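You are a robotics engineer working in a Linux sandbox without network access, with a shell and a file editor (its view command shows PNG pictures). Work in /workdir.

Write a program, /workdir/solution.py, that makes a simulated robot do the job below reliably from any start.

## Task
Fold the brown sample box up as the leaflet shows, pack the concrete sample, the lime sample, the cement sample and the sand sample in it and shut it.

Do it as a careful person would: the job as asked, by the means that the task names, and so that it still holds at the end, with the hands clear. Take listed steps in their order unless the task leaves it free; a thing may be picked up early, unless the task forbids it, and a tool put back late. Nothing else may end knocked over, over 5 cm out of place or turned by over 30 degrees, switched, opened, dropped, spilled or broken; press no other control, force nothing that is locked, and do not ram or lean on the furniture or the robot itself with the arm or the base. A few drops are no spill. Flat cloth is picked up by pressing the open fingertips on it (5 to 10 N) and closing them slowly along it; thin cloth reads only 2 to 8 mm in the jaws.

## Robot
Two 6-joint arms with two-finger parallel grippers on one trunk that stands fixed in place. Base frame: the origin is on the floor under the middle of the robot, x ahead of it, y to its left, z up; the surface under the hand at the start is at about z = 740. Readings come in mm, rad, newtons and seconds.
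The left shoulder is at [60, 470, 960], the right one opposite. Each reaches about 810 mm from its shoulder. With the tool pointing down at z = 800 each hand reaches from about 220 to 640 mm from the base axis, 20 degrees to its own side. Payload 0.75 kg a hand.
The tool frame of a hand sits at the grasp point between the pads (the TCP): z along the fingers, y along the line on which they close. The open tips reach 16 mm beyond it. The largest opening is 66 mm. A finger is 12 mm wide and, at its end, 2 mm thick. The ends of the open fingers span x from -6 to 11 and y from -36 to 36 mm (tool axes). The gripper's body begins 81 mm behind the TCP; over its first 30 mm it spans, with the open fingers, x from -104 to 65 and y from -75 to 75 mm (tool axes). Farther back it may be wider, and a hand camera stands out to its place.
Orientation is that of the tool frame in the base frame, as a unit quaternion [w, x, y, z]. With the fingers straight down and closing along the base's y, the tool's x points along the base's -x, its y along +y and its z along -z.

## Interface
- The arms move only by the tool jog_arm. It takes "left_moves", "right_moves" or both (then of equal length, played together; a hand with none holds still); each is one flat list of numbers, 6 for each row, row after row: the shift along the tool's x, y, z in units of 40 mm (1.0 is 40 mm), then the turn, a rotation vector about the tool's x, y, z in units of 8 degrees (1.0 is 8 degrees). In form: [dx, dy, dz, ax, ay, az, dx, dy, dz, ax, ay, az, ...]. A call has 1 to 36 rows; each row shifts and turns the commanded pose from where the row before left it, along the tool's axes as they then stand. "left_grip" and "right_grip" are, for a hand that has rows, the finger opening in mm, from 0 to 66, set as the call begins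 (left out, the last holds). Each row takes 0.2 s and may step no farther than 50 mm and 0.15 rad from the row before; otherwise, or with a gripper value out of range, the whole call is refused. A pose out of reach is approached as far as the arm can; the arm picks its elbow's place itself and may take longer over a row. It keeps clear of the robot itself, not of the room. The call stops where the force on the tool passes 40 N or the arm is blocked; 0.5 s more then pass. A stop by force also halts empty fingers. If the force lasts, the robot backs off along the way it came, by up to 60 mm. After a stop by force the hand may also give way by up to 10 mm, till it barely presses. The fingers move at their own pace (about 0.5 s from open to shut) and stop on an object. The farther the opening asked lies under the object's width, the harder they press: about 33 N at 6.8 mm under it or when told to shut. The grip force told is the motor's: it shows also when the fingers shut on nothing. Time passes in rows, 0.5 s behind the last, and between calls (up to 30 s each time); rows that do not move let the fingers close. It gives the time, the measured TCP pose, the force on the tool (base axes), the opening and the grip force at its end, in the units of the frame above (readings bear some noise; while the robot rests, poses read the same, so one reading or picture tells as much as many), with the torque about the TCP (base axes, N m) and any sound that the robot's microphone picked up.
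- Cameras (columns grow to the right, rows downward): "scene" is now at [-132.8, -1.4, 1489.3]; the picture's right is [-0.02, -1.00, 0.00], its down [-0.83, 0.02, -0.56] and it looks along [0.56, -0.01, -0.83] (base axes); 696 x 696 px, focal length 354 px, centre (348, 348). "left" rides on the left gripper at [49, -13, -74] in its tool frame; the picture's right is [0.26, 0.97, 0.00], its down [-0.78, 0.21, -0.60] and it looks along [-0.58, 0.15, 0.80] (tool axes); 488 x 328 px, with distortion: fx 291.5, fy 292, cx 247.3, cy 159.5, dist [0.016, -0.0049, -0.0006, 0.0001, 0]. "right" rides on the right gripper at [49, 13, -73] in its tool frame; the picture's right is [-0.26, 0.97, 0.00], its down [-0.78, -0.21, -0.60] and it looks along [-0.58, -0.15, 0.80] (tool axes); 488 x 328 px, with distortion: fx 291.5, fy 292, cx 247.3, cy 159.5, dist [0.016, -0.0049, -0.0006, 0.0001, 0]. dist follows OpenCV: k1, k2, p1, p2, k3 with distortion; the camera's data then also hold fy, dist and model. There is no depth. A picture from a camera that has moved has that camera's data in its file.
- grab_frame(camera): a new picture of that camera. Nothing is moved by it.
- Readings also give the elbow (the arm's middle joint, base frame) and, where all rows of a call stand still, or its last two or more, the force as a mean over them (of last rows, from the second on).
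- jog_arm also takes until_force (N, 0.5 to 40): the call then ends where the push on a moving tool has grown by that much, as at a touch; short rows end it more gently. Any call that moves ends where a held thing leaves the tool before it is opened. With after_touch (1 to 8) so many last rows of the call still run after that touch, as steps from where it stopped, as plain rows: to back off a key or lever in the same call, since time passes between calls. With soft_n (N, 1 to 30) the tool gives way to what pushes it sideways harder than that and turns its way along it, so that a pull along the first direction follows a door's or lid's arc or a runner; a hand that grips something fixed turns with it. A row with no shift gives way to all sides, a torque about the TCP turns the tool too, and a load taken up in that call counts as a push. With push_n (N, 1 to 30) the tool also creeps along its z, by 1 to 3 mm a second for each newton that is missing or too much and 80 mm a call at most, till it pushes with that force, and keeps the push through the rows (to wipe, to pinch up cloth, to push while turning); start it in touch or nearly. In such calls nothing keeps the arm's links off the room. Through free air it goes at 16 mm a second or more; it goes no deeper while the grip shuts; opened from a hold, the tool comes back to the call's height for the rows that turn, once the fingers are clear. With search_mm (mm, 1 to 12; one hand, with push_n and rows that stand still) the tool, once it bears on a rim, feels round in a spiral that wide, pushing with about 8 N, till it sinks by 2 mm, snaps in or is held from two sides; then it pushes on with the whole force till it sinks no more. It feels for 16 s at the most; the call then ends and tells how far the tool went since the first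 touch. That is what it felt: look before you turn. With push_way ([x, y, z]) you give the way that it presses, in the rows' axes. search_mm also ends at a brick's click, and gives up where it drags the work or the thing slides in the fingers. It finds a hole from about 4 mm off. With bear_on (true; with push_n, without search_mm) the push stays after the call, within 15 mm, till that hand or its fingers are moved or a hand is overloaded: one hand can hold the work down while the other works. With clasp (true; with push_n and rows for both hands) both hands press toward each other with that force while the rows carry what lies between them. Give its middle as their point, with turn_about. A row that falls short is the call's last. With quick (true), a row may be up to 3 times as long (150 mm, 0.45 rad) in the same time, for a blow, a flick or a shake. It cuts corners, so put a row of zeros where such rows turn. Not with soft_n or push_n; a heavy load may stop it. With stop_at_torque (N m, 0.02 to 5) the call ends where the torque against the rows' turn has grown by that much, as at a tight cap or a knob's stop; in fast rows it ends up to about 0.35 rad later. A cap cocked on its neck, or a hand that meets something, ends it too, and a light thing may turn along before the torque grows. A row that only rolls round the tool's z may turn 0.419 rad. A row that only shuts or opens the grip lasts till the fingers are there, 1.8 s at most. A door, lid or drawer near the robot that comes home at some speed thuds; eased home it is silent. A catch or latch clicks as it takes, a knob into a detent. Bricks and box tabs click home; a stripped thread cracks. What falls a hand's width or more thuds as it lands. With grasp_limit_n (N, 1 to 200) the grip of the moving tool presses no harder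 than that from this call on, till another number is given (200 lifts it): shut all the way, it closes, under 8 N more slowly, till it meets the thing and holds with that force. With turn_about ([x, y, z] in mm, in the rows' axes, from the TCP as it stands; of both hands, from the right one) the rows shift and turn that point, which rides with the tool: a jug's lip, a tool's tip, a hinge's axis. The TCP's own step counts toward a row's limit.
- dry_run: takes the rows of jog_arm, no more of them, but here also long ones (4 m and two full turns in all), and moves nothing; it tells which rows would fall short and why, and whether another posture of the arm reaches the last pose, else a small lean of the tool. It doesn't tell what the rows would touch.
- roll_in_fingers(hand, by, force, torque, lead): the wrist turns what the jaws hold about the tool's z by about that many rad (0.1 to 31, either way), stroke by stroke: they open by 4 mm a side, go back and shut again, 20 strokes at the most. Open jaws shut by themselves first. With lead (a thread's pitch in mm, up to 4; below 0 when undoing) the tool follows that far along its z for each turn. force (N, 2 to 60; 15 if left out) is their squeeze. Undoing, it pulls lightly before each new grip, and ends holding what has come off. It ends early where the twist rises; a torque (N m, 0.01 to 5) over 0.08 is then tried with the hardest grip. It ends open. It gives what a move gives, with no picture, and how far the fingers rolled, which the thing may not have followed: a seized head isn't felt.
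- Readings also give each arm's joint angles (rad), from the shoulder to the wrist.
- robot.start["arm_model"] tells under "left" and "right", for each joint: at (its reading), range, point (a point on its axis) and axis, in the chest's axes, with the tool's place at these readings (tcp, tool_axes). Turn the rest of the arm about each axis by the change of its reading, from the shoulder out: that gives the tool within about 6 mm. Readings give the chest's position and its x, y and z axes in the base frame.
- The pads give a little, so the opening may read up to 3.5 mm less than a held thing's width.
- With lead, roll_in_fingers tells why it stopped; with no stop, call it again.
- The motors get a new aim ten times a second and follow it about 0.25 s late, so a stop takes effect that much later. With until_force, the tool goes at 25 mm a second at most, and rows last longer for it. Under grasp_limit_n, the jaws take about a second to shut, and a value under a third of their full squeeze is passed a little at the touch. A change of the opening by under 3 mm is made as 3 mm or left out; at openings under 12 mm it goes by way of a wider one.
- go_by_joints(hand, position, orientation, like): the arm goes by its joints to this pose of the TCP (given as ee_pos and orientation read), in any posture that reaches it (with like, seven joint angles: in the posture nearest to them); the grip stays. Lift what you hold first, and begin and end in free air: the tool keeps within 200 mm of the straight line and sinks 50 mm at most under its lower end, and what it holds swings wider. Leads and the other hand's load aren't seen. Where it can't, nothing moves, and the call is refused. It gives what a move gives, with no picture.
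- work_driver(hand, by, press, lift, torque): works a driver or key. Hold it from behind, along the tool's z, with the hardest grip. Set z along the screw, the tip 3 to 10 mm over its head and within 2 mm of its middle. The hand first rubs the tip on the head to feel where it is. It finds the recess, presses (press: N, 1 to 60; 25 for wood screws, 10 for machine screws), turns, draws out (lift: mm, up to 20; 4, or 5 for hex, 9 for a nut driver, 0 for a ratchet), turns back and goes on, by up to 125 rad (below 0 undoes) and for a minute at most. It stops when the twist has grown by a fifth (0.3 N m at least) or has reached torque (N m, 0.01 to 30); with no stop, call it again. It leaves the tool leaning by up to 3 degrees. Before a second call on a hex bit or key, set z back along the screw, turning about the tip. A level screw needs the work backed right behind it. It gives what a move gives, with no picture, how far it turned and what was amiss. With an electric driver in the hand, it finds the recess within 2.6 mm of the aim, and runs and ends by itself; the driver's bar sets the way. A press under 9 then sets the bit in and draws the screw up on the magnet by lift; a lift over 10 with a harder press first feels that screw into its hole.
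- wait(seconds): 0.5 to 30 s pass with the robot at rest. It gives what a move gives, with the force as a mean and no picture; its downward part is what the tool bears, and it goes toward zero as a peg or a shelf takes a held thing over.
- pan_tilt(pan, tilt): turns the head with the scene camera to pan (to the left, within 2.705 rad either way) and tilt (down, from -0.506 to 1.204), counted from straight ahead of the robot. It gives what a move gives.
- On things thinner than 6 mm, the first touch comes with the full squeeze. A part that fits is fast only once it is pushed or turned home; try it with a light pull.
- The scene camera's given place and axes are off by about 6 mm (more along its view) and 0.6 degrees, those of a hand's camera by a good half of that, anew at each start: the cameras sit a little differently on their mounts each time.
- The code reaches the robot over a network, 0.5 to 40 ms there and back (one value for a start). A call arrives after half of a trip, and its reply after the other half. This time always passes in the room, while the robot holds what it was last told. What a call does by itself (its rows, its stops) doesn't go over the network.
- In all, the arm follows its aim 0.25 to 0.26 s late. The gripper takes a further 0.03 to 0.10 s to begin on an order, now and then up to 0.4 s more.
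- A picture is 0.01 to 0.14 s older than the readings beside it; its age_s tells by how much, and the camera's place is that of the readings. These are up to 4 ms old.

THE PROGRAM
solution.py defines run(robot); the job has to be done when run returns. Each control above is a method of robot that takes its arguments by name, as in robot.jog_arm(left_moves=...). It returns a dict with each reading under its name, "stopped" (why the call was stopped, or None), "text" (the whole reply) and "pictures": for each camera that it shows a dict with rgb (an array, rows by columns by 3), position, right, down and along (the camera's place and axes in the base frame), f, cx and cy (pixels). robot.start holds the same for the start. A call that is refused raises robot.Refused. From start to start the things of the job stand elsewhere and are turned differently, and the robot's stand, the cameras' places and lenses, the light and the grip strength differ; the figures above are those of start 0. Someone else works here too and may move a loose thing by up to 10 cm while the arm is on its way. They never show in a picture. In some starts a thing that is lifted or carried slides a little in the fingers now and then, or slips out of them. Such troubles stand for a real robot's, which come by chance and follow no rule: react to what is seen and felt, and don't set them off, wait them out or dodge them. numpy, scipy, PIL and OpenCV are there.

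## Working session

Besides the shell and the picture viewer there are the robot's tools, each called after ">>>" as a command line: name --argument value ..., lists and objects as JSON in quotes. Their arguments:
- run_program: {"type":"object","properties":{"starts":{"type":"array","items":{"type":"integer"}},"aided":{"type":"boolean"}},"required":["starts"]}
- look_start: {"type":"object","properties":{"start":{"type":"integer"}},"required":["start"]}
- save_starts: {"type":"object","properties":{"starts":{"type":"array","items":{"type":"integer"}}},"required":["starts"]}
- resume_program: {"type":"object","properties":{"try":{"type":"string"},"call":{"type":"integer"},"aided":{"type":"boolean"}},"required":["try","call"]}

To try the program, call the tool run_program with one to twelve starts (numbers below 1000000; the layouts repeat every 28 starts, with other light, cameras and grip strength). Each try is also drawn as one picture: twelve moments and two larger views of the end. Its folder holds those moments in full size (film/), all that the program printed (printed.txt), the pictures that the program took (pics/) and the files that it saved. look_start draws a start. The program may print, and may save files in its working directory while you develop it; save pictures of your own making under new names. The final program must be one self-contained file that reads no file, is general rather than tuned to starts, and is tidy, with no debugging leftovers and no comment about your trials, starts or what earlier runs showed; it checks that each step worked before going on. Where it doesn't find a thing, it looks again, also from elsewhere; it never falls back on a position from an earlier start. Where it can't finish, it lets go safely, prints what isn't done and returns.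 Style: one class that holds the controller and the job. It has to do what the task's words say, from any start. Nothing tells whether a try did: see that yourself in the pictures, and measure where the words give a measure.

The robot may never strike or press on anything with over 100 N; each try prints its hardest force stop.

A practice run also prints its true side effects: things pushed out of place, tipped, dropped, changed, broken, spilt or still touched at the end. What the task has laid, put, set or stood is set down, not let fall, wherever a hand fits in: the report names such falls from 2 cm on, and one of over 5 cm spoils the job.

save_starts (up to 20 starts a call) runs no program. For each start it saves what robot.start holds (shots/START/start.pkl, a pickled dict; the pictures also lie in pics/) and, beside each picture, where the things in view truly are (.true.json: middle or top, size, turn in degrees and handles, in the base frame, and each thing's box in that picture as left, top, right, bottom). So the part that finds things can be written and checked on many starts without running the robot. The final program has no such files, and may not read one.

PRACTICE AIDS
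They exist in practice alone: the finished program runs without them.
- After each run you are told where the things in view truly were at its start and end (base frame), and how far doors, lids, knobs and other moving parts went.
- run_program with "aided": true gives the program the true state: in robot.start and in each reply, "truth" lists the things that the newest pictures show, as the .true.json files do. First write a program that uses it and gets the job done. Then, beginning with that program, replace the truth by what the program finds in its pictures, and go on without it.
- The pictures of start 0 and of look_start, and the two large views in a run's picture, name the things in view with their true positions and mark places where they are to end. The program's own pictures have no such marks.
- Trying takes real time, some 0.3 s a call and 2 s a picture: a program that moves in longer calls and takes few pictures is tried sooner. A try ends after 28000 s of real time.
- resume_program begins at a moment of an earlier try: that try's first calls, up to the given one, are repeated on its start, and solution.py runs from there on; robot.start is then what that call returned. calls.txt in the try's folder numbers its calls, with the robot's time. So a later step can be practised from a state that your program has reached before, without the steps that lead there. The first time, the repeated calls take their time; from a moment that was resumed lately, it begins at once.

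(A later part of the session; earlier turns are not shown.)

```bash
cd /workdir; ls; wc -l *.py; cat lib0.py lib1.py
```

```text
fit0.py
job.py
job_lid.py
last.sh
lg.sh
lib0.py
lib1.py
lib2.py
mk.py
mont.py
pics
runs
shots
solution.py
start0
tmp
   39 fit0.py
   32 job.py
   19 job_lid.py
  112 lib0.py
   50 lib1.py
  162 lib2.py
    5 mk.py
   19 mont.py
  356 solution.py
  794 total
import numpy as np, time, json, pickle
from scipy.spatial.transform import Rotation as Rot
np.set_printoptions(precision=2,suppress=True,linewidth=150)
def Rq(q): return Rot.from_quat([q[1],q[2],q[3],q[0]]).as_matrix()
def unit(v): v=np.array(v,float); return v/np.linalg.norm(v)
def frame(z,y):
    z=unit(z); y=np.array(y,float); y=unit(y-z*(y@z)); return np.column_stack([np.cross(y,z),y,z])
def Rx(a): c,s=np.cos(a),np.sin(a); return np.array([[1,0,0],[0,c,-s],[0,s,c]])
def Ry(a): c,s=np.cos(a),np.sin(a); return np.array([[c,0,s],[0,1,0],[-s,0,c]])
def Rz(a): c,s=np.cos(a),np.sin(a); return np.array([[c,-s,0],[s,c,0],[0,0,1]])
SH={'left':np.array([60,470,960.]),'right':np.array([60,-470,960.])}
LO=np.array([-3.054,-1.815,0.035,-3.054,-1.833,-3.054]);HI=np.array([3.054,1.222,3.107,3.054,2.199,3.054])
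def fk(h,q):
    R=Rz(q[0])@Ry(q[1]); e=SH[h]+R@[59.55,0,300]; R=R@Ry(q[2]); w=e+R@[0,0,300]
    R=R@Rz(q[3])@Ry(q[4])@Rz(q[5]); return w+R[:,2]*199.8,R,e,w
def q6(h,a):
    s=-1 if h=='left' else 1
    return np.array([s*a[0],a[1],a[3],s*a[4],a[5],s*a[6]])
def ik(h,p,R):
    w=np.array(p)-199.8*R[:,2]-SH[h]; q0=np.arctan2(w[1],w[0]); r=np.hypot(w[0],w[1]); d=np.linalg.norm(w)
    a=np.hypot(59.55,300);b=300;o=np.arctan2(59.55,300)
    c=(d*d-a*a-b*b)/(2*a*b)
    if abs(c)>1: return None
    g=np.arccos(c); q2=g+o; q1=np.arctan2(r,w[2])-np.arctan2(b*np.sin(g),a+b*np.cos(g))-o
    M=(Rz(q0)@Ry(q1+q2)).T@R
    q4=np.arccos(np.clip(M[2,2],-1,1)); q3=np.arctan2(M[1,2],M[0,2]); q5=np.arctan2(M[2,1],-M[2,0])
    return np.array([q0,q1,q2,q3,q4,q5])
def ok(h,p,R):
    q=ik(h,p,R); return q is not None and (q>LO).all() and (q<HI).all()
CAMP={'left':np.array([49,-13,-74.]),'right':np.array([49,13,-73.])}
CAMR={'left':np.array([[0.26,0.97,0],[-0.78,0.21,-0.6],[-0.58,0.15,0.8]]).T,'right':np.array([[-0.26,0.97,0],[-0.78,-0.21,-0.6],[-0.58,-0.15,0.8]]).T}
def campose(h,target,look,dist,y):
    C=Rot.from_matrix(CAMR[h]).as_matrix()
    z=unit(look); x=np.array(y,float); x=unit(x-z*(x@z)); W=np.column_stack([x,np.cross(z,x),z])
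    R=W@C.T; return np.array(target)-z*dist-R@CAMP[h],R
class B:
    def __init__(s,robot):
        s.r=robot; s.last=robot.start
        s.cmd={h:(np.array(s.last[h+'_ee_pos'],float),Rq(s.last[h+'_orientation'])) for h in('left','right')}
    def pose(s,h): return np.array(s.last[h+'_ee_pos'],float),Rq(s.last[h+'_orientation'])
    def go(s,step=30,**kw):
        tg={h:kw.pop(h) for h in('left','right') if h in kw}
        n=1
        for h,(p,R) in tg.items():
            if not ok(h,p,R): print('UNREACH',h,p,ik(h,p,R)); return
            p0,R0=s.cmd[h]
            n=max(n,int(np.ceil(np.linalg.norm(p-p0)/step)),int(np.ceil(Rot.from_matrix(R0.T@R).magnitude()/0.12)))
        for h,(p,R) in tg.items():
            p0,R0=s.cmd[h]; rv=Rot.from_matrix(R0.T@R).as_rotvec()/n; d=(np.array(p)-p0)/n
            rows=[];Rc=R0
            for i in range(n):
                rows+=list(Rc.T@d/40)+list(np.degrees(rv)/8); Rc=Rc@Rot.from_rotvec(rv).as_matrix()
            kw[h+'_moves']=[float(x) for x in rows]; s.cmd[h]=(np.array(p,float),R)
        s.last=s.r.jog_arm(**kw)
        for h in tg:
            p,R=s.pose(h); print(h,'cmd',s.cmd[h][0].round(1),'err',(p-s.cmd[h][0]).round(1),np.degrees(Rot.from_matrix(R@s.cmd[h][1].T).as_rotvec()).round(1),s.last[h+'_contact_force'],s.last['stopped'],s.last['text'].split('clock')[0])
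        return s.last
def short(n): return n.replace('brown sample box','').strip()
class X(B):
    """experiment helper in the box frame"""
    def __init__(s,robot):
        super().__init__(robot); s.T={}; s.upd(robot.start); s.w={h:66 for h in SH}; s.log=[]
        s.setbox()
    def upd(s,r):
        s.seen={short(t['name']):t for t in r.get('truth',[])}; s.T.update(s.seen)
    def setbox(s):
        t=s.T['']; s.o=np.array([t['centre'][0],t['centre'][1],740.]); s.Rb=Rz(np.radians(t['yaw']))
    def P(s,u,v,z): return s.o+s.Rb@np.array([u,v,z],float)
    def tool(s,tip,z,y,off=(2.5,0,16)):
        R=s.Rb@frame(z,y); return s.P(*tip)-R@np.array(off,float),R
    def angles(s):
        t=s.T['']
        return f"box{t['centre']} {t['yaw']} t{t['tilt']} "+' '.join(f"{''.join(w[0] for w in n.split())}={t['now']:.0f}" for n,t in s.seen.items() if 'now' in t and abs(t['now'])>0.4)
    def path(s,step=30,turn=0.12,tag='',**kw):
        tg={h:kw.pop(h) for h in('left','right') if h in kw}
        tg={h:(v if isinstance(v,list) else [v]) for h,v in tg.items()}
        m=max(len(v) for v in tg.values()); rows={h:[] for h in tg}
        for k in range(m):
            n=1
            for h,v in tg.items():
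                p,R=v[min(k,len(v)-1)]
                if not ok(h,p,R): print('UNREACH',h,p,ik(h,p,R))
                p0,R0=s.cmd[h]
                n=max(n,int(np.ceil(np.linalg.norm(p-p0)/step-1e-6)),int(np.ceil(Rot.from_matrix(R0.T@R).magnitude()/turn)))
            for h,v in tg.items():
                p,R=v[min(k,len(v)-1)]
                p0,R0=s.cmd[h]; rv=Rot.from_matrix(R0.T@R).as_rotvec()/n; d=(np.array(p)-p0)/n; Rc=R0
                for i in range(n):
                    rows[h].append(list(Rc.T@d/40)+list(np.degrees(rv)/8)); Rc=Rc@Rot.from_rotvec(rv).as_matrix()
                s.cmd[h]=(np.array(p,float),R)
        N=len(next(iter(rows.values())))
        for i in range(0,N,36):
            s.last=s.r.jog_arm(**{h+'_moves':[float(x) for r in rows[h][i:i+36] for x in r] for h in rows},**kw)
        s.upd(s.last); s.show(tg,tag)
        if s.last['stopped']: log(s.last['stopped']); raise Exception('stopped')
        return s.last
    def show(s,hs,tag=''):
        o=f"[{s.last['clock']:.0f}] {tag} "
        for h in hs:
            p,R=s.pose(h); o+=f"{h[0]} err{(s.Rb.T@(p-s.cmd[h][0])).round(1)} r{np.degrees(s.Rb.T@Rot.from_matrix(R@s.cmd[h][1].T).as_rotvec()).round(1)} F{(s.Rb.T@s.last[h+'_contact_force']).round(0)} w{s.last[h+'_width']} "
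        ex=[l for l in s.last['text'].split('\n') if not l.startswith(('left','right','clock','chest','head','truth'))]
        print(o,s.angles(),s.last['stopped'] or '',*ex)
    def pic(s,c):
        r=s.r.grab_frame(camera=c); s.upd(r); print('pic',c,s.angles()); s.log.append((c,s.last,r)); return r
    def save(s): pickle.dump(s.log,open('log.pkl','wb'))
def tilt(a,az):
    "tool z for a hand whose top leans by a degrees toward azimuth az"
    a,az=np.radians([a,az]); return [-np.sin(a)*np.cos(az),-np.sin(a)*np.sin(az),-np.cos(a)]
def jac(h,q):
    p,R,e,w=fk(h,q); R0=Rz(q[0]);R2=R0@Ry(q[1]+q[2]);R3=R2@Rz(q[3])
    ax=[np.array([0,0,1.]),R0[:,1],R0[:,1],R2[:,2],R3[:,1],R[:,2]];pt=[SH[h],SH[h],e,w,w,w]
    return np.array([np.r_[np.cross(a,p-o)/1000,a] for a,o in zip(ax,pt)]).T
KP=np.array([43,265,227,10.4,37,10.4])
DEAD=np.array([1.5,11.5,8,4,5,4])*1e-3
BIAS=np.array([0,-2,0,0,-1.5,0])*1e-3
LOG=[]
def log(*a):
    LOG.append(' '.join(str(x) for x in a)); open('log.txt','w').write('\n'.join(LOG)+'\n')
class C(X):
    def __init__(s,robot):
        super().__init__(robot)
        s.des={h:s.cmd[h]+(np.zeros(3),np.zeros(3)) for h in SH}; s.play={h:np.zeros(6) for h in SH}; s.q={h:ik(h,*s.cmd[h]) for h in SH}
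        s.trim={h:np.zeros(6) for h in SH}; s.data=[]; s.dp={h:np.zeros(3) for h in SH}
        try:
            st=pickle.loads(STATE)
            for k in st: setattr(s,k,st[k])
        except NameError: pass
    def wp(s,tip,z,y,off=(2.5,0,16),F=(0,0,0)):
        R=s.Rb@frame(z,y); return s.P(*tip),R,np.array(off,float),s.Rb@np.array(F,float)
    def aim(s,h,w):
        p,R,off,F=w; q=ik(h,p+s.dp[h]-R@off,R)
        if q is None: raise Exception(f'unreach {h} {p}')
        if (q<LO).any() or (q>HI).any(): log('LIMIT',h,q)
        s.play[h]=np.clip(s.play[h]+(q-s.q[h])/(DEAD*.25),-1,1); s.q[h]=q
        tau=jac(h,q).T@np.r_[F,np.cross(R@off/1000,F)]
        return fk(h,q+tau/KP+DEAD*s.play[h]+BIAS+s.trim[h])[:2]
    def mv(s,step=30,turn=0.1,tag='',n=1,df=3,**kw):
        tg={h:kw.pop(h) for h in('left','right') if h in kw}
        tg={h:(v if isinstance(v,list) else [v]) for h,v in tg.items()}
        m=max(len(v) for v in tg.values()); cm={h:[] for h in tg}
        for k in range(m):
            N=n; seg={}
            for h,v in tg.items():
                p,R,off,F=v[min(k,len(v)-1)]; p0,R0,off0,F0=s.des[h]; p0=p0+R0@(off-off0)
                rv=Rot.from_matrix(R0.T@R).as_rotvec(); seg[h]=(p0,p,R0,rv,off,F0,F); s.des[h]=(p,R,off,F)
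                N=max(N,int(np.ceil(np.linalg.norm(p-p0)/step-1e-6)),int(np.ceil(np.linalg.norm(rv)/turn)),int(np.ceil(np.linalg.norm(F-F0)/df)))
            for h,(p0,p,R0,rv,off,F0,F) in seg.items():
                for t in np.arange(1,N+1)/N: cm[h].append(s.aim(h,(p0+(p-p0)*t,R0@Rot.from_rotvec(rv*t).as_matrix(),off,F0+(F-F0)*t)))
        show=s.show; s.show=lambda *a:None
        s.path(step=49,turn=.148,**cm,**kw); s.show=show; s.show(tg,tag)
        s.data.append((tag,dict(s.cmd),dict(s.des),{k:v for k,v in s.last.items() if k not in('pictures','text')}))
    def tip(s,h):
        p,R=s.pose(h); return s.Rb.T@(p+R@s.des[h][2]-s.o-s.dp[h])
    def show(s,hs,tag=''):
        o=f"[{s.last['clock']:.0f}] {tag} "
        for h in hs:
            p,R=s.pose(h); o+=f"{h[0]} at{s.tip(h).round(1)} e{(s.tip(h)-s.Rb.T@(s.des[h][0]-s.o)).round(1)} r{np.degrees(s.Rb.T@Rot.from_matrix(R@s.des[h][1].T).as_rotvec()).round(0)} F{(s.Rb.T@s.last[h+'_contact_force']).round(0)} w{s.last[h+'_width']} "
        ex=[l for l in s.last['text'].split('\n') if not l.startswith(('left','right','clock','chest','head','truth'))]
        log(o.replace('  ',' ').replace('  ',' ').replace('[ ','['),s.angles(),s.last['stopped'] or '',*ex)
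    def pic(s,c):
        r=s.r.grab_frame(camera=c); s.upd(r); log('pic',c,s.angles()); s.log.append((c,s.last,r)); return r
    def save(s): pickle.dump(s.log,open('log.pkl','wb')); pickle.dump(s.data,open('data.pkl','wb'))
```

```bash
cd /workdir; cat lib2.py; cat job_lid.py; cat mk.py lg.sh
```

```text
UP=np.array([0,0,1.]);U=np.array([1.,0,0]);V=np.array([0,1.,0])
def rot(ax,deg): return Rot.from_rotvec(unit(ax)*np.radians(deg)).as_matrix()
def lean(t,b,n=None,a=0):
    R=rot(np.cross(UP,t),b)@frame(-UP,np.cross(-UP,t))
    return rot(np.cross(UP,n),a)@R if a else R
def cs(a): return np.cos(np.radians(a)),np.sin(np.radians(a))
class D(C):
    def __init__(s,robot):
        s.calls=0; s.stage=0; s.states={}; s.holder=None
        class Cnt:
            def __getattr__(_,k):
                f=getattr(robot,k)
                if not callable(f): return f
                def g(**kw): s.calls+=1; return f(**kw)
                return g
        super().__init__(robot); s.r=Cnt(); s.upd(robot.start)
        s.F,s.L=('right','left') if s.Rb[1,1]>0 else ('left','right')
    def mark(s):
        s.states[s.calls]=pickle.dumps({k:getattr(s,k) for k in('cmd','des','play','q','trim','dp','calls','stage','o','Rb','T','holder')})
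        pickle.dump(s.states,open('states.pkl','wb')); log(f'=== stage {s.stage} begins after call {s.calls}')
    def go(s,stages):
        try:
            for i,f in enumerate(stages):
                if i<s.stage: continue
                s.stage=i; s.mark(); f()
            s.stage=len(stages); s.mark()
        finally: s.save()
    def W(s,tip,R,off=(2.5,0,16),F=(0,0,0)): return s.P(*tip),s.Rb@R,np.array(off,float),s.Rb@np.array(F,float)
    def sh(s,h): return s.Rb.T@(SH[h]-s.o)
    def reach(s,h,w): return np.linalg.norm(w[0]-w[1]@(w[2]+[0,0,199.8])-SH[h])
    def wait(s,t):
        while t>0: s.last=s.r.wait(seconds=min(t,30)); s.upd(s.last); t-=30; s.show([h for h in SH],'wait')
    def rise(s,h,z=110):
        p,R,off,F=s.des[h]; return (np.array([p[0],p[1],max(p[2],740+z)]),R,off,np.zeros(3))
    def park(s,h):
        g=1 if h=='left' else -1
        return (np.array([330,g*330,960.]),frame(-UP,V),np.zeros(3),np.zeros(3))
    def hold(s,h,u,v,b=35,f=18,t=None):
        if s.holder:
            o=s.holder[0]; s.release()
            if o!=h: s.mv(**{o:s.park(o)},step=45)
        tip=np.array([u,v,3.])
        if t is None: t=V*np.sign(s.sh(h)[1])
        while s.reach(h,s.W(tip,lean(t,b)))>565 and b<48: b+=2
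        R=lean(t,b); H=lambda z,f=0:s.W(tip+UP*z,R,(8,0,16),-UP*f); s.holder=(h,tip,R,f)
        s.mv(**{h:[s.rise(h),H(100),H(25)],h+'_grip':0},step=40,tag=f'hold b{b}'); s.mv(**{h:[H(1),H(0,f)]},step=8,tag='press')
    def release(s):
        h,tip,R,f=s.holder; s.holder=None
        s.mv(**{h:[s.W(tip+UP*1,R,(8,0,16)),s.W(tip+UP*100,R,(8,0,16))]},tag='release')
    def holdF(s,F):
        h,tip,R,f=s.holder; return {h:s.W(tip,R,(8,0,16),-UP*f+F)}
    def fold(s,h,name,c,n,w,top,dwell,k,a=12,fend=0,r=None,bmin=0,push=5):
        c=np.array([*c,0.]); t=np.cross(UP,n); t=t*np.sign(t@(s.sh(h)-c)); b=bmin; r=r or w-13
        def T(d,z,fn=0,fz=0):
            R=lean(t,b,n,a); return s.W(c+n*d+UP*z,R,(2.5+5.5*min(1,b/10),33*np.sign(R[:,1]@n),16),n*fn+UP*fz)
        while max(s.reach(h,T(w+10,0)),s.reach(h,T(-r,10)))>585 and b<46: b+=2
        s.mv(**{h:[s.rise(h),T(w+9,110),T(w+9,15)],h+'_grip':66},step=40,tag=f'fold b{b}')
        s.mv(**{h:[T(w+8,-1),T(w+8,-1,0,-4)]},step=8,tag='table')
        s.mv(**{h:T(w,-1,-push,-4)},**s.holdF(n*push/2),step=2,tag='edge')
        L=[T(w,-1,-push,0)]
        for g in (5,10,15,20,25,30,35,40):
            co,si=cs(g); L.append(T(w*co,w*si-1,-push*co-2*si,-push*si+2*co))
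        s.mv(**{h:L},step=2,tag='lift')
        def A(g,f):
            co,si=cs(g); return T(r*co+2*si,r*si-2*co+1.5,-si*f,co*f)
        M=lambda g:k*np.radians(.45*g+7)/r*1000
        s.mv(**{h:[T(w+5,w*.45),T(w+5,0),T(w-3,0,-1)]},**s.holdF(0*n),step=6,tag='under')
        s.mv(**{h:[A(g,M(g)*.7) for g in (15,30,45,60)]},step=5,tag='mid')
        s.mv(**{h:[A(g,M(g)*.7) for g in np.arange(75,top-5,15)]+[A(top,M(top)*.8+fend)]},step=6,tag='over')
        assert s.T[name]['now']>top-25
        s.wait(dwell)
        s.mv(**{h:[A(g,0) for g in np.arange(top-15,74,-15)]+[T(w*.6+8,r),T(w*.6+8,100)]},step=12,tag='free')
    def ear(s,h,su,sv,dwell,width=15,z=12,bmin=22):
        n=U*su; e=V*sv; c=np.array([91.5*su,68.2*sv,0]); t=e; b=bmin
        def T(d,l,z,w,a=0):
            R=lean(t,b,n,a); return s.W(c+n*d+e*l+UP*z,R,(2.5,w/2*np.sign(R[:,1]@n),16))
        while max(s.reach(h,T(22,44,z,66,8)),s.reach(h,T(-25,-30,z,-66)),s.reach(h,T(4,-30,z,15)))>585: b+=2
        s.mv(**{h:[s.rise(h),T(24,44,100,66,8),T(24,44,z,66,8)],h+'_grip':66},step=30,tag=f'ear b{b}')
        arc=lambda g,r,w,a=0:T(-r*cs(g)[1]+2*cs(g)[0],r*cs(g)[0]+7*cs(g)[1],z,w,a)
        s.mv(**{h:[arc(g,43,66,8) for g in (0,20,40,60,80)]},step=8,tag='ear80')
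        s.mv(**{h:[T(-42,64,z,66,4),T(-20,64,z,-66)]},step=20,tag='swap')
        s.mv(**{h:[arc(g,41,-66) for g in (40,60,80,100,120,135)]},step=8,tag='ear135')
        s.mv(**{h:T(-width+3,-27,z,-width),h+'_grip':width},step=12,tag='pinch')
        s.wait(dwell)
        s.mv(**{h:T(-30,-24,z,-56),h+'_grip':56},step=12,tag='open')
        s.mv(**{h:[T(-38,12,z,-56),T(-38,20,100,-56)]},step=20,tag='up')
    def front(s,h):
        n=-V; t=-U*np.sign(s.Rb[0,0])
        def T(v,z,w,a,fv=0,fz=0):
            R=lean(t,0,n,a); return s.W((0,v,z),R,(2.5,w/2*np.sign(R[:,1]@n),16),V*fv+UP*fz)
        e=-162.7; push=7
        s.mv(**{h:[s.rise(h),T(e-9,110,66,15),T(e-9,15,66,15)],h+'_grip':66},step=40,tag='front')
        s.mv(**{h:[T(e-8,-2,66,15),T(e-8,-2,66,15,0,-3)]},step=8,tag='table')
        s.mv(**{h:[T(e,-2,66,15,3,-3),T(e,-2,66,15,push,-3)]},**s.holdF(n*push/2),step=4,tag='edge')
        L=[]
        for g in (1,4,7,10,13,16,19,22):
            d=sum(l*np.array(cs(g*k)) for l,k in((43,1),(6.7,2),(41.4,3))); co,si=cs(2*g); p=push-g*.06
            L.append(T(-71.6-d[0],d[1]-1,66,15,p*co+.7*si,-p*si+.7*co))
        s.mv(**{h:L},step=12,tag='lift',df=9)
        s.mv(**{h:[T(e+10,55,66,15),T(e-5,30,66,15),T(e-5,0,66,15),T(e+3,0,66,15,1)]},**s.holdF(0*n),step=6,tag='under')
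        assert sum(s.T[k]['now'] for k in('front wall','wall top','inner wall'))>8
        A=lambda g,r,f:T(-71.6-r*cs(g)[0],r*cs(g)[1],40,20,f*cs(g)[1],f*cs(g)[0])
        s.mv(**{h:[A(10,82,.5),A(25,77,.7),A(40,75,1)],h+'_grip':40},step=6,tag='a40')
        s.mv(**{h:[A(55,73,1),A(70,72,1)]},step=6,tag='a70')
        s.mv(**{h:[A(85,71,1),A(100,70,1)]},step=6,tag='a100')
        s.mv(**{h:[A(110,68,1.5),A(120,60,2)]},step=6,tag='a120')
        s.mv(**{h:[A(105,72,0),A(80,74,0),A(60,78,0),T(-125,64,-34,20)],h+'_grip':34},step=12,tag='swap')
        s.mv(**{h:[T(-105,64,-34,20),T(-85,69,-34,20,1),T(-65,70,-34,15,1)]},step=6,tag='push')
        s.mv(**{h:[T(-50,64,-34,10,1,-1),T(-44,52,-34,5,0,-2)]},step=6,tag='over')
        s.mv(**{h:[T(-44,40,-34,3,0,-3)]},step=4,tag='down')
        s.mv(**{h:[T(-45,28,-34,3,0,-3)]},step=4,tag='down')
        s.mv(**{h:[T(-48,16,-34,0,0,-3)]},step=4,tag='down')
        s.mv(**{h:[T(-68.2,14,0,0,0,-1)],h+'_grip':22},step=4,tag='sq')
        s.mv(**{h:[T(-68.2,14,0,0,0,-1)],h+'_grip':0},n=4,tag='sq')
        s.wait(2)
        s.mv(**{h:[T(-68.2,14,0,0)],h+'_grip':40},n=3,tag='open')
        s.mv(**{h:[T(-68.2,100,0,0)]},tag='up')
    def aim(s,h,w):
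        s.at=getattr(s,'at',{}); s.at[h]=(w[0]-w[1]@w[2],w[1])
        return super().aim(h,w)
    def mv(s,**kw):
        w={h:kw.get(h+'_grip',s.last[h+'_width']) for h in SH}; P={h:(s.des[h][0]-s.des[h][1]@s.des[h][2],s.des[h][1]) for h in SH}
        tg={h:(kw[h] if isinstance(kw[h],list) else [kw[h]]) for h in SH if h in kw}; best=(999,999,999)
        for k in range(max(len(v) for v in tg.values())):
            Q=dict(P)
            for h,v in tg.items(): p,R,off,_=v[min(k,len(v)-1)]; Q[h]=(p-R@off,R)
            for t in (.25,.5,.75,1):
                M={h:(P[h][0]+(Q[h][0]-P[h][0])*t,P[h][1]@Rot.from_rotvec(Rot.from_matrix(P[h][1].T@Q[h][1]).as_rotvec()*t).as_matrix()) for h in SH}
                pts={h:M[h][0]+cloud(h,w[h])@M[h][1].T for h in SH}; A=np.vstack([pts[h][:NBODY] for h in tg])
                best=np.minimum(best,(cKDTree(pts['left']).query(pts['right'])[0].min(),A[:,2].min()-740,np.hypot(np.maximum(A[:,0]-175,0),np.maximum(A[:,2]-833,0)).min()))
            P=Q
        if min(best)<25: kw['tag']=kw.get('tag','')+f' CLEAR{best.round(0)}'
        super().mv(**kw)
from scipy.spatial import cKDTree
def boxpts(lo,hi,d=12):
    G=np.stack(np.meshgrid(*[np.linspace(a,b,int(np.ceil((b-a)/d))+1) for a,b in zip(lo,hi)],indexing='ij'),-1).reshape(-1,3)
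    return G[((G==lo)|(G==hi)).any(1)]
def body(h):
    g=-13 if h=='left' else 13
    return np.vstack([boxpts(*b) for b in [((-22,-75,-111),(28,75,-81)),((-25,-32,-200),(25,32,-111)),((28,g-18,-111),(66,g+18,-68)),((-108,-23,-140),(-25,23,-92))]])
BODY={h:body(h) for h in SH}; NBODY=len(BODY['left'])
def cloud(h,w):
    d=np.arange(0,98,8.); e=np.minimum(d,73)*.34
    return np.vstack([BODY[h]]+[np.c_[2.5+sx*(5.5+e),sy*(w/2+(2+e)*k),16-d] for sx in(-1,0,1) for sy in(-1,1) for k in(0,1)])
def _carry(s,h,name,to,yaw=None,zc=70):
    t=s.T[name]; p=np.array([*t['centre'][:2],740.]); y=V
    if 'concrete' in name: y=Rz(np.radians(t['yaw']))@V; y=y*np.sign(y[1])
    d=SH[h]-p; d[2]=0
    def G(p,z,y):
        d=SH[h]-p; d[2]=0; d=unit(d); b=0
        while True:
            R=rot(np.cross(UP,d),b)@frame(-UP,y); w=(p+UP*z,R,np.array([2.5,0,16]),np.zeros(3))
            if s.reach(h,w)<585: return w
            b+=3
    y2=y if yaw is None else yaw
    s.mv(**{h:[s.rise(h),G(p,110,y),G(p,12,y)],h+'_grip':66},step=35,tag='pick')
    s.mv(**{h:G(p,12,y),h+'_grip':0},n=4,tag='grip',grasp_limit_n=15)
    q=np.array([to[0],to[1],740.])
    s.mv(**{h:[G(p,zc,y),G(q,zc,y2),G(q,to[2]+14,y2)]},step=25,tag='carry')
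    s.mv(**{h:G(q,to[2]+13,y2),h+'_grip':s.last[h+'_width']+9},n=3,tag='drop',grasp_limit_n=200)
    s.mv(**{h:G(q,110,y2)},tag='up')
D.carry=_carry
def run(robot):
    b=D(robot); F,L=b.F,b.L
    s=b
    def s12():
        s.mv(**{F:s.park(F)},step=45)
        s.carry(L,'lime sample',(480,400,0),zc=25); s.carry(L,'sand sample',(330,400,0),zc=25)
    def s13():
        s.setbox(); s.hold(F,-45,185,b=44,f=18); s.setbox()
        s.fold(L,'right lid wing',(87,188),U,36.5,172,1,.2,bmin=20,fend=3,push=6)
    def s14():
        s.mv(**{L:s.park(L)},step=45)
        s.setbox(); s.hold(F,45,185,b=44,f=18); s.setbox()
        s.fold(L,'left lid wing',(-87,188),-U,36.5,172,1,.2,bmin=20,fend=3,push=6)
    def s15():
        s.mv(**{L:s.park(L)},step=45)
        s.setbox(); s.hold(F,0,150,b=44,f=18); s.setbox()
        s.fold(L,'lid flap',(0,247.8),V,34.2,115,1,.3,push=6)
        s.release(); s.mv(**{L:s.park(L),F:s.park(F)},step=45)
    b.go([0]*12+[s12,s13,s14,s15])
import sys,pickle
src=''.join(open(f).read() for f in('lib0.py','lib1.py','lib2.py'))
if len(sys.argv)>2:
    S=pickle.load(open(f'runs/{sys.argv[1]}/states.pkl','rb')); src+=f'STATE={S[int(sys.argv[2])]!r}\n'
open('solution.py','w').write(src+open('job.py').read())
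#!/bin/bash
cd /workdir; cat ${D:-$(ls -d runs/* | tail -1)}/log.txt | sed 's/\.0\b//g; s/w66\.[0-9]//g; s/ t0 / /; s/\. / /g; s/\.\]/]/g; s/-0\([] ]\)/0\1/g; s/, 741//; s/  */ /g' | tail -n ${1:-100}
```

```bash
cd /workdir; for r in 021 027 028; do echo "== $r"; sed -n '/^def run/,$p' runs/${r}_start0/solution.py | cut -c1-260; done; cat fit0.py; cat tmp/e1.py; cat job.py
```

```text
== 021
def run(robot):
    b=D(robot); F,L=b.F,b.L
    def s6():
        b.hold(L,0,55,b=44,f=18); b.setbox()
    def s7():
        s=b;h=F
        n=-V; t=-U*np.sign(s.Rb[0,0])
        def T(v,z,w,a,fv=0,fz=0):
            R=lean(t,0,n,a); return s.W((0,v,z),R,(2.5,w/2*np.sign(R[:,1]@n),16),V*fv+UP*fz)
        e=-162.7; push=6.5
        s.mv(**{h:[s.rise(h),T(e-9,110,66,15),T(e-9,15,66,15)],h+'_grip':66},step=40,tag='front')
        s.mv(**{h:[T(e-8,-2,66,15),T(e-8,-2,66,15,0,-3)]},step=8,tag='table')
        s.mv(**{h:[T(e,-2,66,15,3,-3),T(e,-2,66,15,push,-3)]},**s.holdF(n*push/2),step=4,tag='edge')
        e2=s.tip(h)[1]-e
        for g in (3,6,9,11,13,15,17,19,21,23,25,27,30):
            d=sum(l*np.array(cs(g*k)) for l,k in((43,1),(6.7,1.85),(41.4,2.6))); co,si=cs(1.8*g); p=push
            s.mv(**{h:T(-71.6-d[0]+e2,d[1]-1,66,15,p*co+.7*si,-p*si+.7*co)},step=3,tag=f'lift{g}',df=9)
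            if sum(s.T[k]['now'] for k in('front wall','wall top','inner wall'))<g: break
        s.mv(**{h:[T(e+10,75,66,15),T(e-15,60,66,15)]},**s.holdF(0*n),step=10,tag='off')
    b.go([0,0,0,0,0,0,s6,s7])
== 027
def run(robot):
    b=D(robot); F,L=b.F,b.L
    s=b;h=F
    n=-V; t=-U*np.sign(s.Rb[0,0]); e=-162.7
    def T(v,z,w,a,fv=0,fz=0):
        R=lean(t,0,n,a); return s.W((0,v,z),R,(2.5,w/2*np.sign(R[:,1]@n),16),V*fv+UP*fz)
    A=lambda g,r,f,a=20,w=-4:T(-71.6-r*cs(g)[0],r*cs(g)[1],w,a,f*cs(g)[1],f*cs(g)[0])
    def Cu(fw,wt,iw,f,a,w=-4,rho=31):
        th=fw+wt+iw; d=43*np.array(cs(fw))+6.7*np.array(cs(fw+wt))+rho*np.array(cs(th))+1.5*np.array(cs(th-90))
        return T(-71.6-d[0],1.45+d[1],w,a,f*cs(th)[1],f*cs(th)[0])
    def s8():
        s.setbox()
        s.mv(**{h:[T(e-10,30,-4,35),T(e-8,2,-4,35),T(e+3,2,-4,35,1)],h+'_grip':0},step=8,tag='under')
        s.mv(**{h:[T(e+10,2,-4,35,2),A(10,80,1,35),A(20,78,1,35),A(30,78,1,35)]},step=6,tag='a30')
        s.mv(**{h:[A(45,78,1,30),Cu(50,28,8,1,25)]},step=6,tag='c')
    def s9():
        for c in ((60,35,10,1,20),(72,45,15,1.5,15),(80,60,23,2,10)):
            s.mv(**{h:Cu(*c)},step=4,tag=f'c{c[:3]}')
        s.mv(**{h:Cu(80,60,23,2,10,-20),h+'_grip':16},step=4,tag='op')
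        s.mv(**{h:Cu(80,60,23,2,10,-44),h+'_grip':40},step=4,tag='op')
        for c in ((84,75,35,2.5,5,-44),(85,85,55,3,0,-44)):
            s.mv(**{h:Cu(*c)},step=4,tag=f'c{c[:3]}')
    def s10():
        s.mv(**{h:[T(-60,14,0,0,0,-2)],h+'_grip':30},step=4,tag='sq'); log(s.last[h+'_grip_force'])
        s.mv(**{h:[T(-63,8,0,0,0,-4)],h+'_grip':26},step=4,tag='sq'); log(s.last[h+'_grip_force'])
        for w in (22,19,16,13,10,7,4):
            s.mv(**{h:[T(-73+w/2+2,8,0,0,0,-4)],h+'_grip':w},n=2,tag=f'sq{w}'); log(s.last[h+'_grip_force'],s.last.get('sound'))
        s.mv(**{h:[T(-68,8,0,0,0,-15)]},n=2,tag=f'down'); log(s.last[h+'_grip_force'],s.last.get('sound'))
        for g in (15,8,4):
            s.mv(**{h:[T(-68,8,0,0,0,-15)],h+'_grip':0},n=4,tag=f'lim{g}',grasp_limit_n=g); log(s.last[h+'_grip_force'],s.last.get('sound'))
        s.mv(**{h:[T(-68.2,8,0,0)],h+'_grip':24},n=3,tag='open',grasp_limit_n=200)
        s.wait(5); s.wait(10)
    b.go([0,0,0,0,0,0,0,0,s8,s9,s10])
== 028
def run(robot):
    b=D(robot); F,L=b.F,b.L
    s=b;h=F
    n=-V; t=-U*np.sign(s.Rb[0,0]); e=-162.7
    def T(v,z,w,a,fv=0,fz=0):
        R=lean(t,0,n,a); return s.W((0,v,z),R,(2.5,w/2*np.sign(R[:,1]@n),16),V*fv+UP*fz)
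    A=lambda g,r,f,a=20,w=-4:T(-71.6-r*cs(g)[0],r*cs(g)[1],w,a,f*cs(g)[1],f*cs(g)[0])
    def Cu(fw,wt,iw,f,a,w=-4,rho=31):
        th=fw+wt+iw; d=43*np.array(cs(fw))+6.7*np.array(cs(fw+wt))+rho*np.array(cs(th))+1.5*np.array(cs(th-90))
        return T(-71.6-d[0],1.45+d[1],w,a,f*cs(th)[1],f*cs(th)[0])
    def s8():
        s.setbox()
        s.mv(**{h:[T(e-10,30,-4,35),T(e-8,2,-4,35),T(e+3,2,-4,35,1)],h+'_grip':0},step=8,tag='under')
        s.mv(**{h:[T(e+10,2,-4,35,2),A(10,80,1,35),A(20,78,1,35),A(30,78,1,35)]},step=6,tag='a30')
        s.mv(**{h:[A(45,78,1,30),Cu(50,28,8,1,25)]},step=6,tag='c')
    def s9():
        for c in ((60,35,10,1,20),(72,45,15,1.5,15),(80,60,23,2,10)):
            s.mv(**{h:Cu(*c)},step=4,tag=f'c{c[:3]}')
        s.mv(**{h:Cu(80,60,23,2,10,-20),h+'_grip':16},step=4,tag='op')
        s.mv(**{h:Cu(80,60,23,2,10,-44),h+'_grip':40},step=4,tag='op')
        for c in ((84,75,35,2.5,5,-44),(85,85,55,3,0,-44)):
            s.mv(**{h:Cu(*c)},step=4,tag=f'c{c[:3]}')
    def s10():
        s.mv(**{h:[T(-60,14,0,0,0,-2)],h+'_grip':30},step=4,tag='sq'); log(s.last[h+'_grip_force'])
        s.mv(**{h:[T(-63,8,0,0,0,-4)],h+'_grip':26},step=4,tag='sq'); log(s.last[h+'_grip_force'])
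        for w in (22,19,16,13,10,7,4):
            s.mv(**{h:[T(-73+w/2+2,8,0,0,0,-4)],h+'_grip':w},n=2,tag=f'sq{w}'); log(s.last[h+'_grip_force'],s.last.get('sound'))
        s.mv(**{h:[T(-68,8,0,0,0,-15)]},n=2,tag=f'down'); log(s.last[h+'_grip_force'],s.last.get('sound'))
        for g in (15,8,4):
            s.mv(**{h:[T(-68,8,0,0,0,-15)],h+'_grip':0},n=4,tag=f'lim{g}',grasp_limit_n=g); log(s.last[h+'_grip_force'],s.last.get('sound'))
        s.mv(**{h:[T(-68.2,8,0,0)],h+'_grip':24},n=3,tag='open',grasp_limit_n=200)
        s.wait(5); s.wait(10)
    def s11():
        t2=V*np.sign(s.sh(h)[1])
        s.mv(**{h:[T(-67,8,0,0),T(-67,80,0,0)]},tag='up')
        s.release(); s.mv(**{L:s.park(L)},step=45)
        P=lambda z,f=0,u=0:s.W((u,-66,z),lean(t2,0),(2.5,0,16),-UP*f)
        s.mv(**{h:[P(80),P(56)],h+'_grip':40},tag='above')
        for f in (0,5,10,15,22,28):
            s.mv(**{h:[P(46,f)]},step=5,tag=f'press{f}'); log([k for k in s.last if 'sound' in k], s.last['text'].split('clock')[0])
        s.mv(**{h:[P(46),P(100)]},tag='up')
        s.wait(5)
    b.go([0,0,0,0,0,0,0,0,s8,s9,s10,s11])
from lib0 import *
import cv2
from scipy.optimize import least_squares
HALF=[(0,282),(71.7,282),(82.5,248),(87,248),(87,239),(123.5,227.3),(123.5,157.7),(113,139),(98,124),(87,120.7),(87,115),(92,115),(95,117.3),(124,117.3),(134,100),(134,68.2),(135.4,68.2),(135.4,-68.2),(134.5,-68.2),(134.5,-104),(123,-124),(95,-124),(93,-114.5),(88,-114.5),(88,-162.7),(70,-162.7),(69,-165),(36,-165),(35,-162.7),(0,-162.7)]
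def outline(H=HALF): return np.array(H+[(-u,v) for u,v in H[-2:0:-1]])
def project(c,P,R=None,p=None):
    if R is None: R=np.column_stack([c['right'],c['down'],c['along']]);p=c['position']
    d=(P-p)@R; z=np.maximum(d[...,2],1); x=d[...,0]/z;y=d[...,1]/z
    if 'dist' in c:
        k1,k2,p1,p2,k3=c['dist'];r=np.minimum(x*x+y*y,2);k=1+k1*r+k2*r*r+k3*r**3
        x,y=x*k+2*p1*x*y+p2*(r+2*x*x),y*k+p1*(r+2*y*y)+2*p2*x*y
    return np.stack([c['cx']+c['f']*x,c['cy']+c.get('fy',c['f'])*y],-1)
def samp(im,uv): 
    uv=uv.astype(np.float32); return cv2.remap(im,uv[...,0],uv[...,1],cv2.INTER_LINEAR,borderMode=cv2.BORDER_CONSTANT,borderValue=np.nan)
def fitcam(c,o,Rb,H=HALF):
    im=c['rgb'].astype(np.float32); L=im.mean(2); ch=cv2.GaussianBlur((im[...,0]-im[...,2])/(L+10),(0,0),.8)
    dark=cv2.erode((cv2.GaussianBlur(L,(0,0),1)<0.55*np.percentile(L,80)).astype(np.uint8),np.ones((5,5)))
    ch[cv2.dilate(dark,np.ones((13,13)))>0]=np.nan
    O=outline(H);P=[];N=[]
    for a,b in zip(O,np.roll(O,-1,0)):
        l=np.linalg.norm(b-a);n=int(l/3)
        if l<8: continue
        for t in (np.arange(n)+.5)/n: P.append(a+(b-a)*t);N.append([-(b-a)[1]/l,(b-a)[0]/l])
    P=np.array(P);N=np.array(N);W=lambda P,z=2.9:o+np.c_[P,np.zeros(len(P))+z]@Rb.T
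    R0=Rot.from_matrix(np.column_stack([c['right'],c['down'],c['along']])).as_matrix();p0=c['position']
    piv=p0+R0[:,2]*90
    def cam(x): 
        D=Rot.from_rotvec(x[3:]/100).as_matrix(); return D@R0,piv+D@(p0-piv)+x[:3]
    x=np.zeros(6)
    for rad in (45,30,20,12,6,4,3,3):
        R,p=cam(x); facing=((p-W(P))@Rb)[:,:2]; Z=np.where((facing*N).sum(1)>0,1.,2.9)
        a=project(c,W(P,Z),R,p); t=project(c,W(P+N@[[0,1],[-1,0]],Z),R,p)-a; n=t@np.array([[0,-1],[1,0]]); n/=np.linalg.norm(n,axis=1)[:,None]; n*=np.sign((n*(project(c,W(P+N,Z),R,p)-a)).sum(1))[:,None]
        s=np.arange(-rad-2,rad+2.01,.5); pr=samp(ch,a[:,None]+n[:,None]*s[:,None]); g=np.nan_to_num(pr[:,:-8]-pr[:,8:]); g2=np.nan_to_num(pr[:,2:-6]-pr[:,6:-2])+g*.5
        k=g2.argmax(1); good=(g[np.arange(len(k)),k]>0.12)&(k>0)&(k<g.shape[1]-1)
        tgt=a+n*s[k+4][:,None]
        if good.sum()<15: return None
        f=lambda x:np.r_[((project(c,W(P,Z)[good],*cam(x))-tgt[good])*n[good]).sum(1),x*.1]
        r=least_squares(f,x,loss='cauchy',f_scale=max(rad/6,.6)); x=r.x
    return x,cam(x),good.sum(),np.median(np.abs(r.fun[:-6])),np.sqrt(np.diag(np.linalg.inv(r.jac.T@r.jac)))
import sys; sys.path.insert(0,'/workdir')
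from lib0 import *
from scipy.optimize import least_squares
np.set_printoptions(precision=1,suppress=True,linewidth=190)
exec(open('lib1.py').read().split('KP=')[0])
def load(st,h):
    D=[d for d in pickle.load(open(f'runs/030_start{st}/err.pkl','rb')) if d[0]==h and d[2]]
    Q=np.array([q6(h,d[1][h+'_joint angles']) for d in D]); P=np.array([d[1][h+'_ee_pos'] for d in D]); R=np.array([Rq(d[1][h+'_orientation']) for d in D])
    return Q,P,R,np.array([d[2]['centre'] for d in D]),D
if __name__=='__main__':
  for st in (0,17,21,5):
    for h in SH:
        Q,P,R,T,D=load(st,h); J=np.array([jac(h,q) for q in Q])
        def model(x,k):
            off=x[:3]; r=R@off; e=P+r-T
            Jp=J[:,:3]*1000+np.cross(J[:,3:],r[:,:,None],axis=1)
            if k>=1: e=e+Jp@x[3:9]/1000
            if k>=2: e=e+x[9:12]
            if k==-1: e=e+x[3:6]
            return e
        o=f'{st} {h} n={len(Q)} '
        for k,n in((0,3),(-1,6),(1,9),(2,12)):
            r=least_squares(lambda x:np.r_[model(x,k).ravel(),x[3:]*.02],np.zeros(n),loss='soft_l1'); e=model(r.x,k)
            print(o,k,'rms',np.sqrt((e**2).mean(0)),'max',np.abs(e).max(0),r.x)
def run(robot):
    s=D(robot); rng=np.random.default_rng(1); data=[]
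    s.show=lambda *a:None
    s.mv(left=s.park('left'),right=s.park('right'),step=45); s.pic('scene')
    names={'left':min(('lime sample','sand sample'),key=lambda n:np.linalg.norm(np.array(s.T[n]['centre'][:2])-[380,380])),'right':'cement sample'}
    def G(h,p,z):
        d=SH[h]-p; d[2]=0; d=unit(d); b=0
        while True:
            R=rot(np.cross(UP,d),b)@frame(-UP,V); w=(p+UP*z,R,np.array([2.5,0,16]),np.zeros(3))
            if s.reach(h,w)<585: return w
            b+=3
    P={h:np.array([*s.T[names[h]]['centre'][:2],740.]) for h in SH}
    s.mv(**{h:[G(h,P[h],110),G(h,P[h],10)] for h in SH},step=35)
    s.mv(**{h:G(h,P[h],10) for h in SH},left_grip=0,right_grip=0,n=4)
    def rec(h): data.append((h,{k:v for k,v in s.last.items() if k not in('pictures','truth','text')},s.seen.get(names[h])))
    for h in SH: rec(h)
    s.mv(**{h:[G(h,P[h],110),s.park(h)] for h in SH},step=35)
    for h,sg in(('left',1),('right',-1)):
        n=0
        while n<45:
            p=np.array([rng.uniform(290,510),sg*rng.uniform(-120,250),rng.uniform(795,850)])
            az=rng.uniform(-2,2); d=Rz(az)@(V*sg); b=rng.uniform(0,45)
            R=rot(np.cross(UP,d),b)@frame(-UP,Rz(-sg*rng.uniform(-.4,1.9))@V); w=(p,R,np.array([2.5,0,16]),np.zeros(3))
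            q=ik(h,p-R@w[2],R)
            if q is None or s.reach(h,w)>580 or not ok(h,p-R@w[2],R) or q[4]<0.35 or abs(q[5])>2.7 or q[1]>1.15: continue
            B_=p-R@w[2]+BODY[h]@R.T
            if B_[:,0].min()<200 or B_[:,0].max()>580 or B_[:,2].min()<790: continue
            try: s.mv(**{h:w},step=40,turn=.13)
            except Exception as e: pickle.dump(data,open('err.pkl','wb')); raise
            rec(h); n+=1
        s.mv(**{h:s.park(h)},step=40)
    pickle.dump(data,open('err.pkl','wb'))
```

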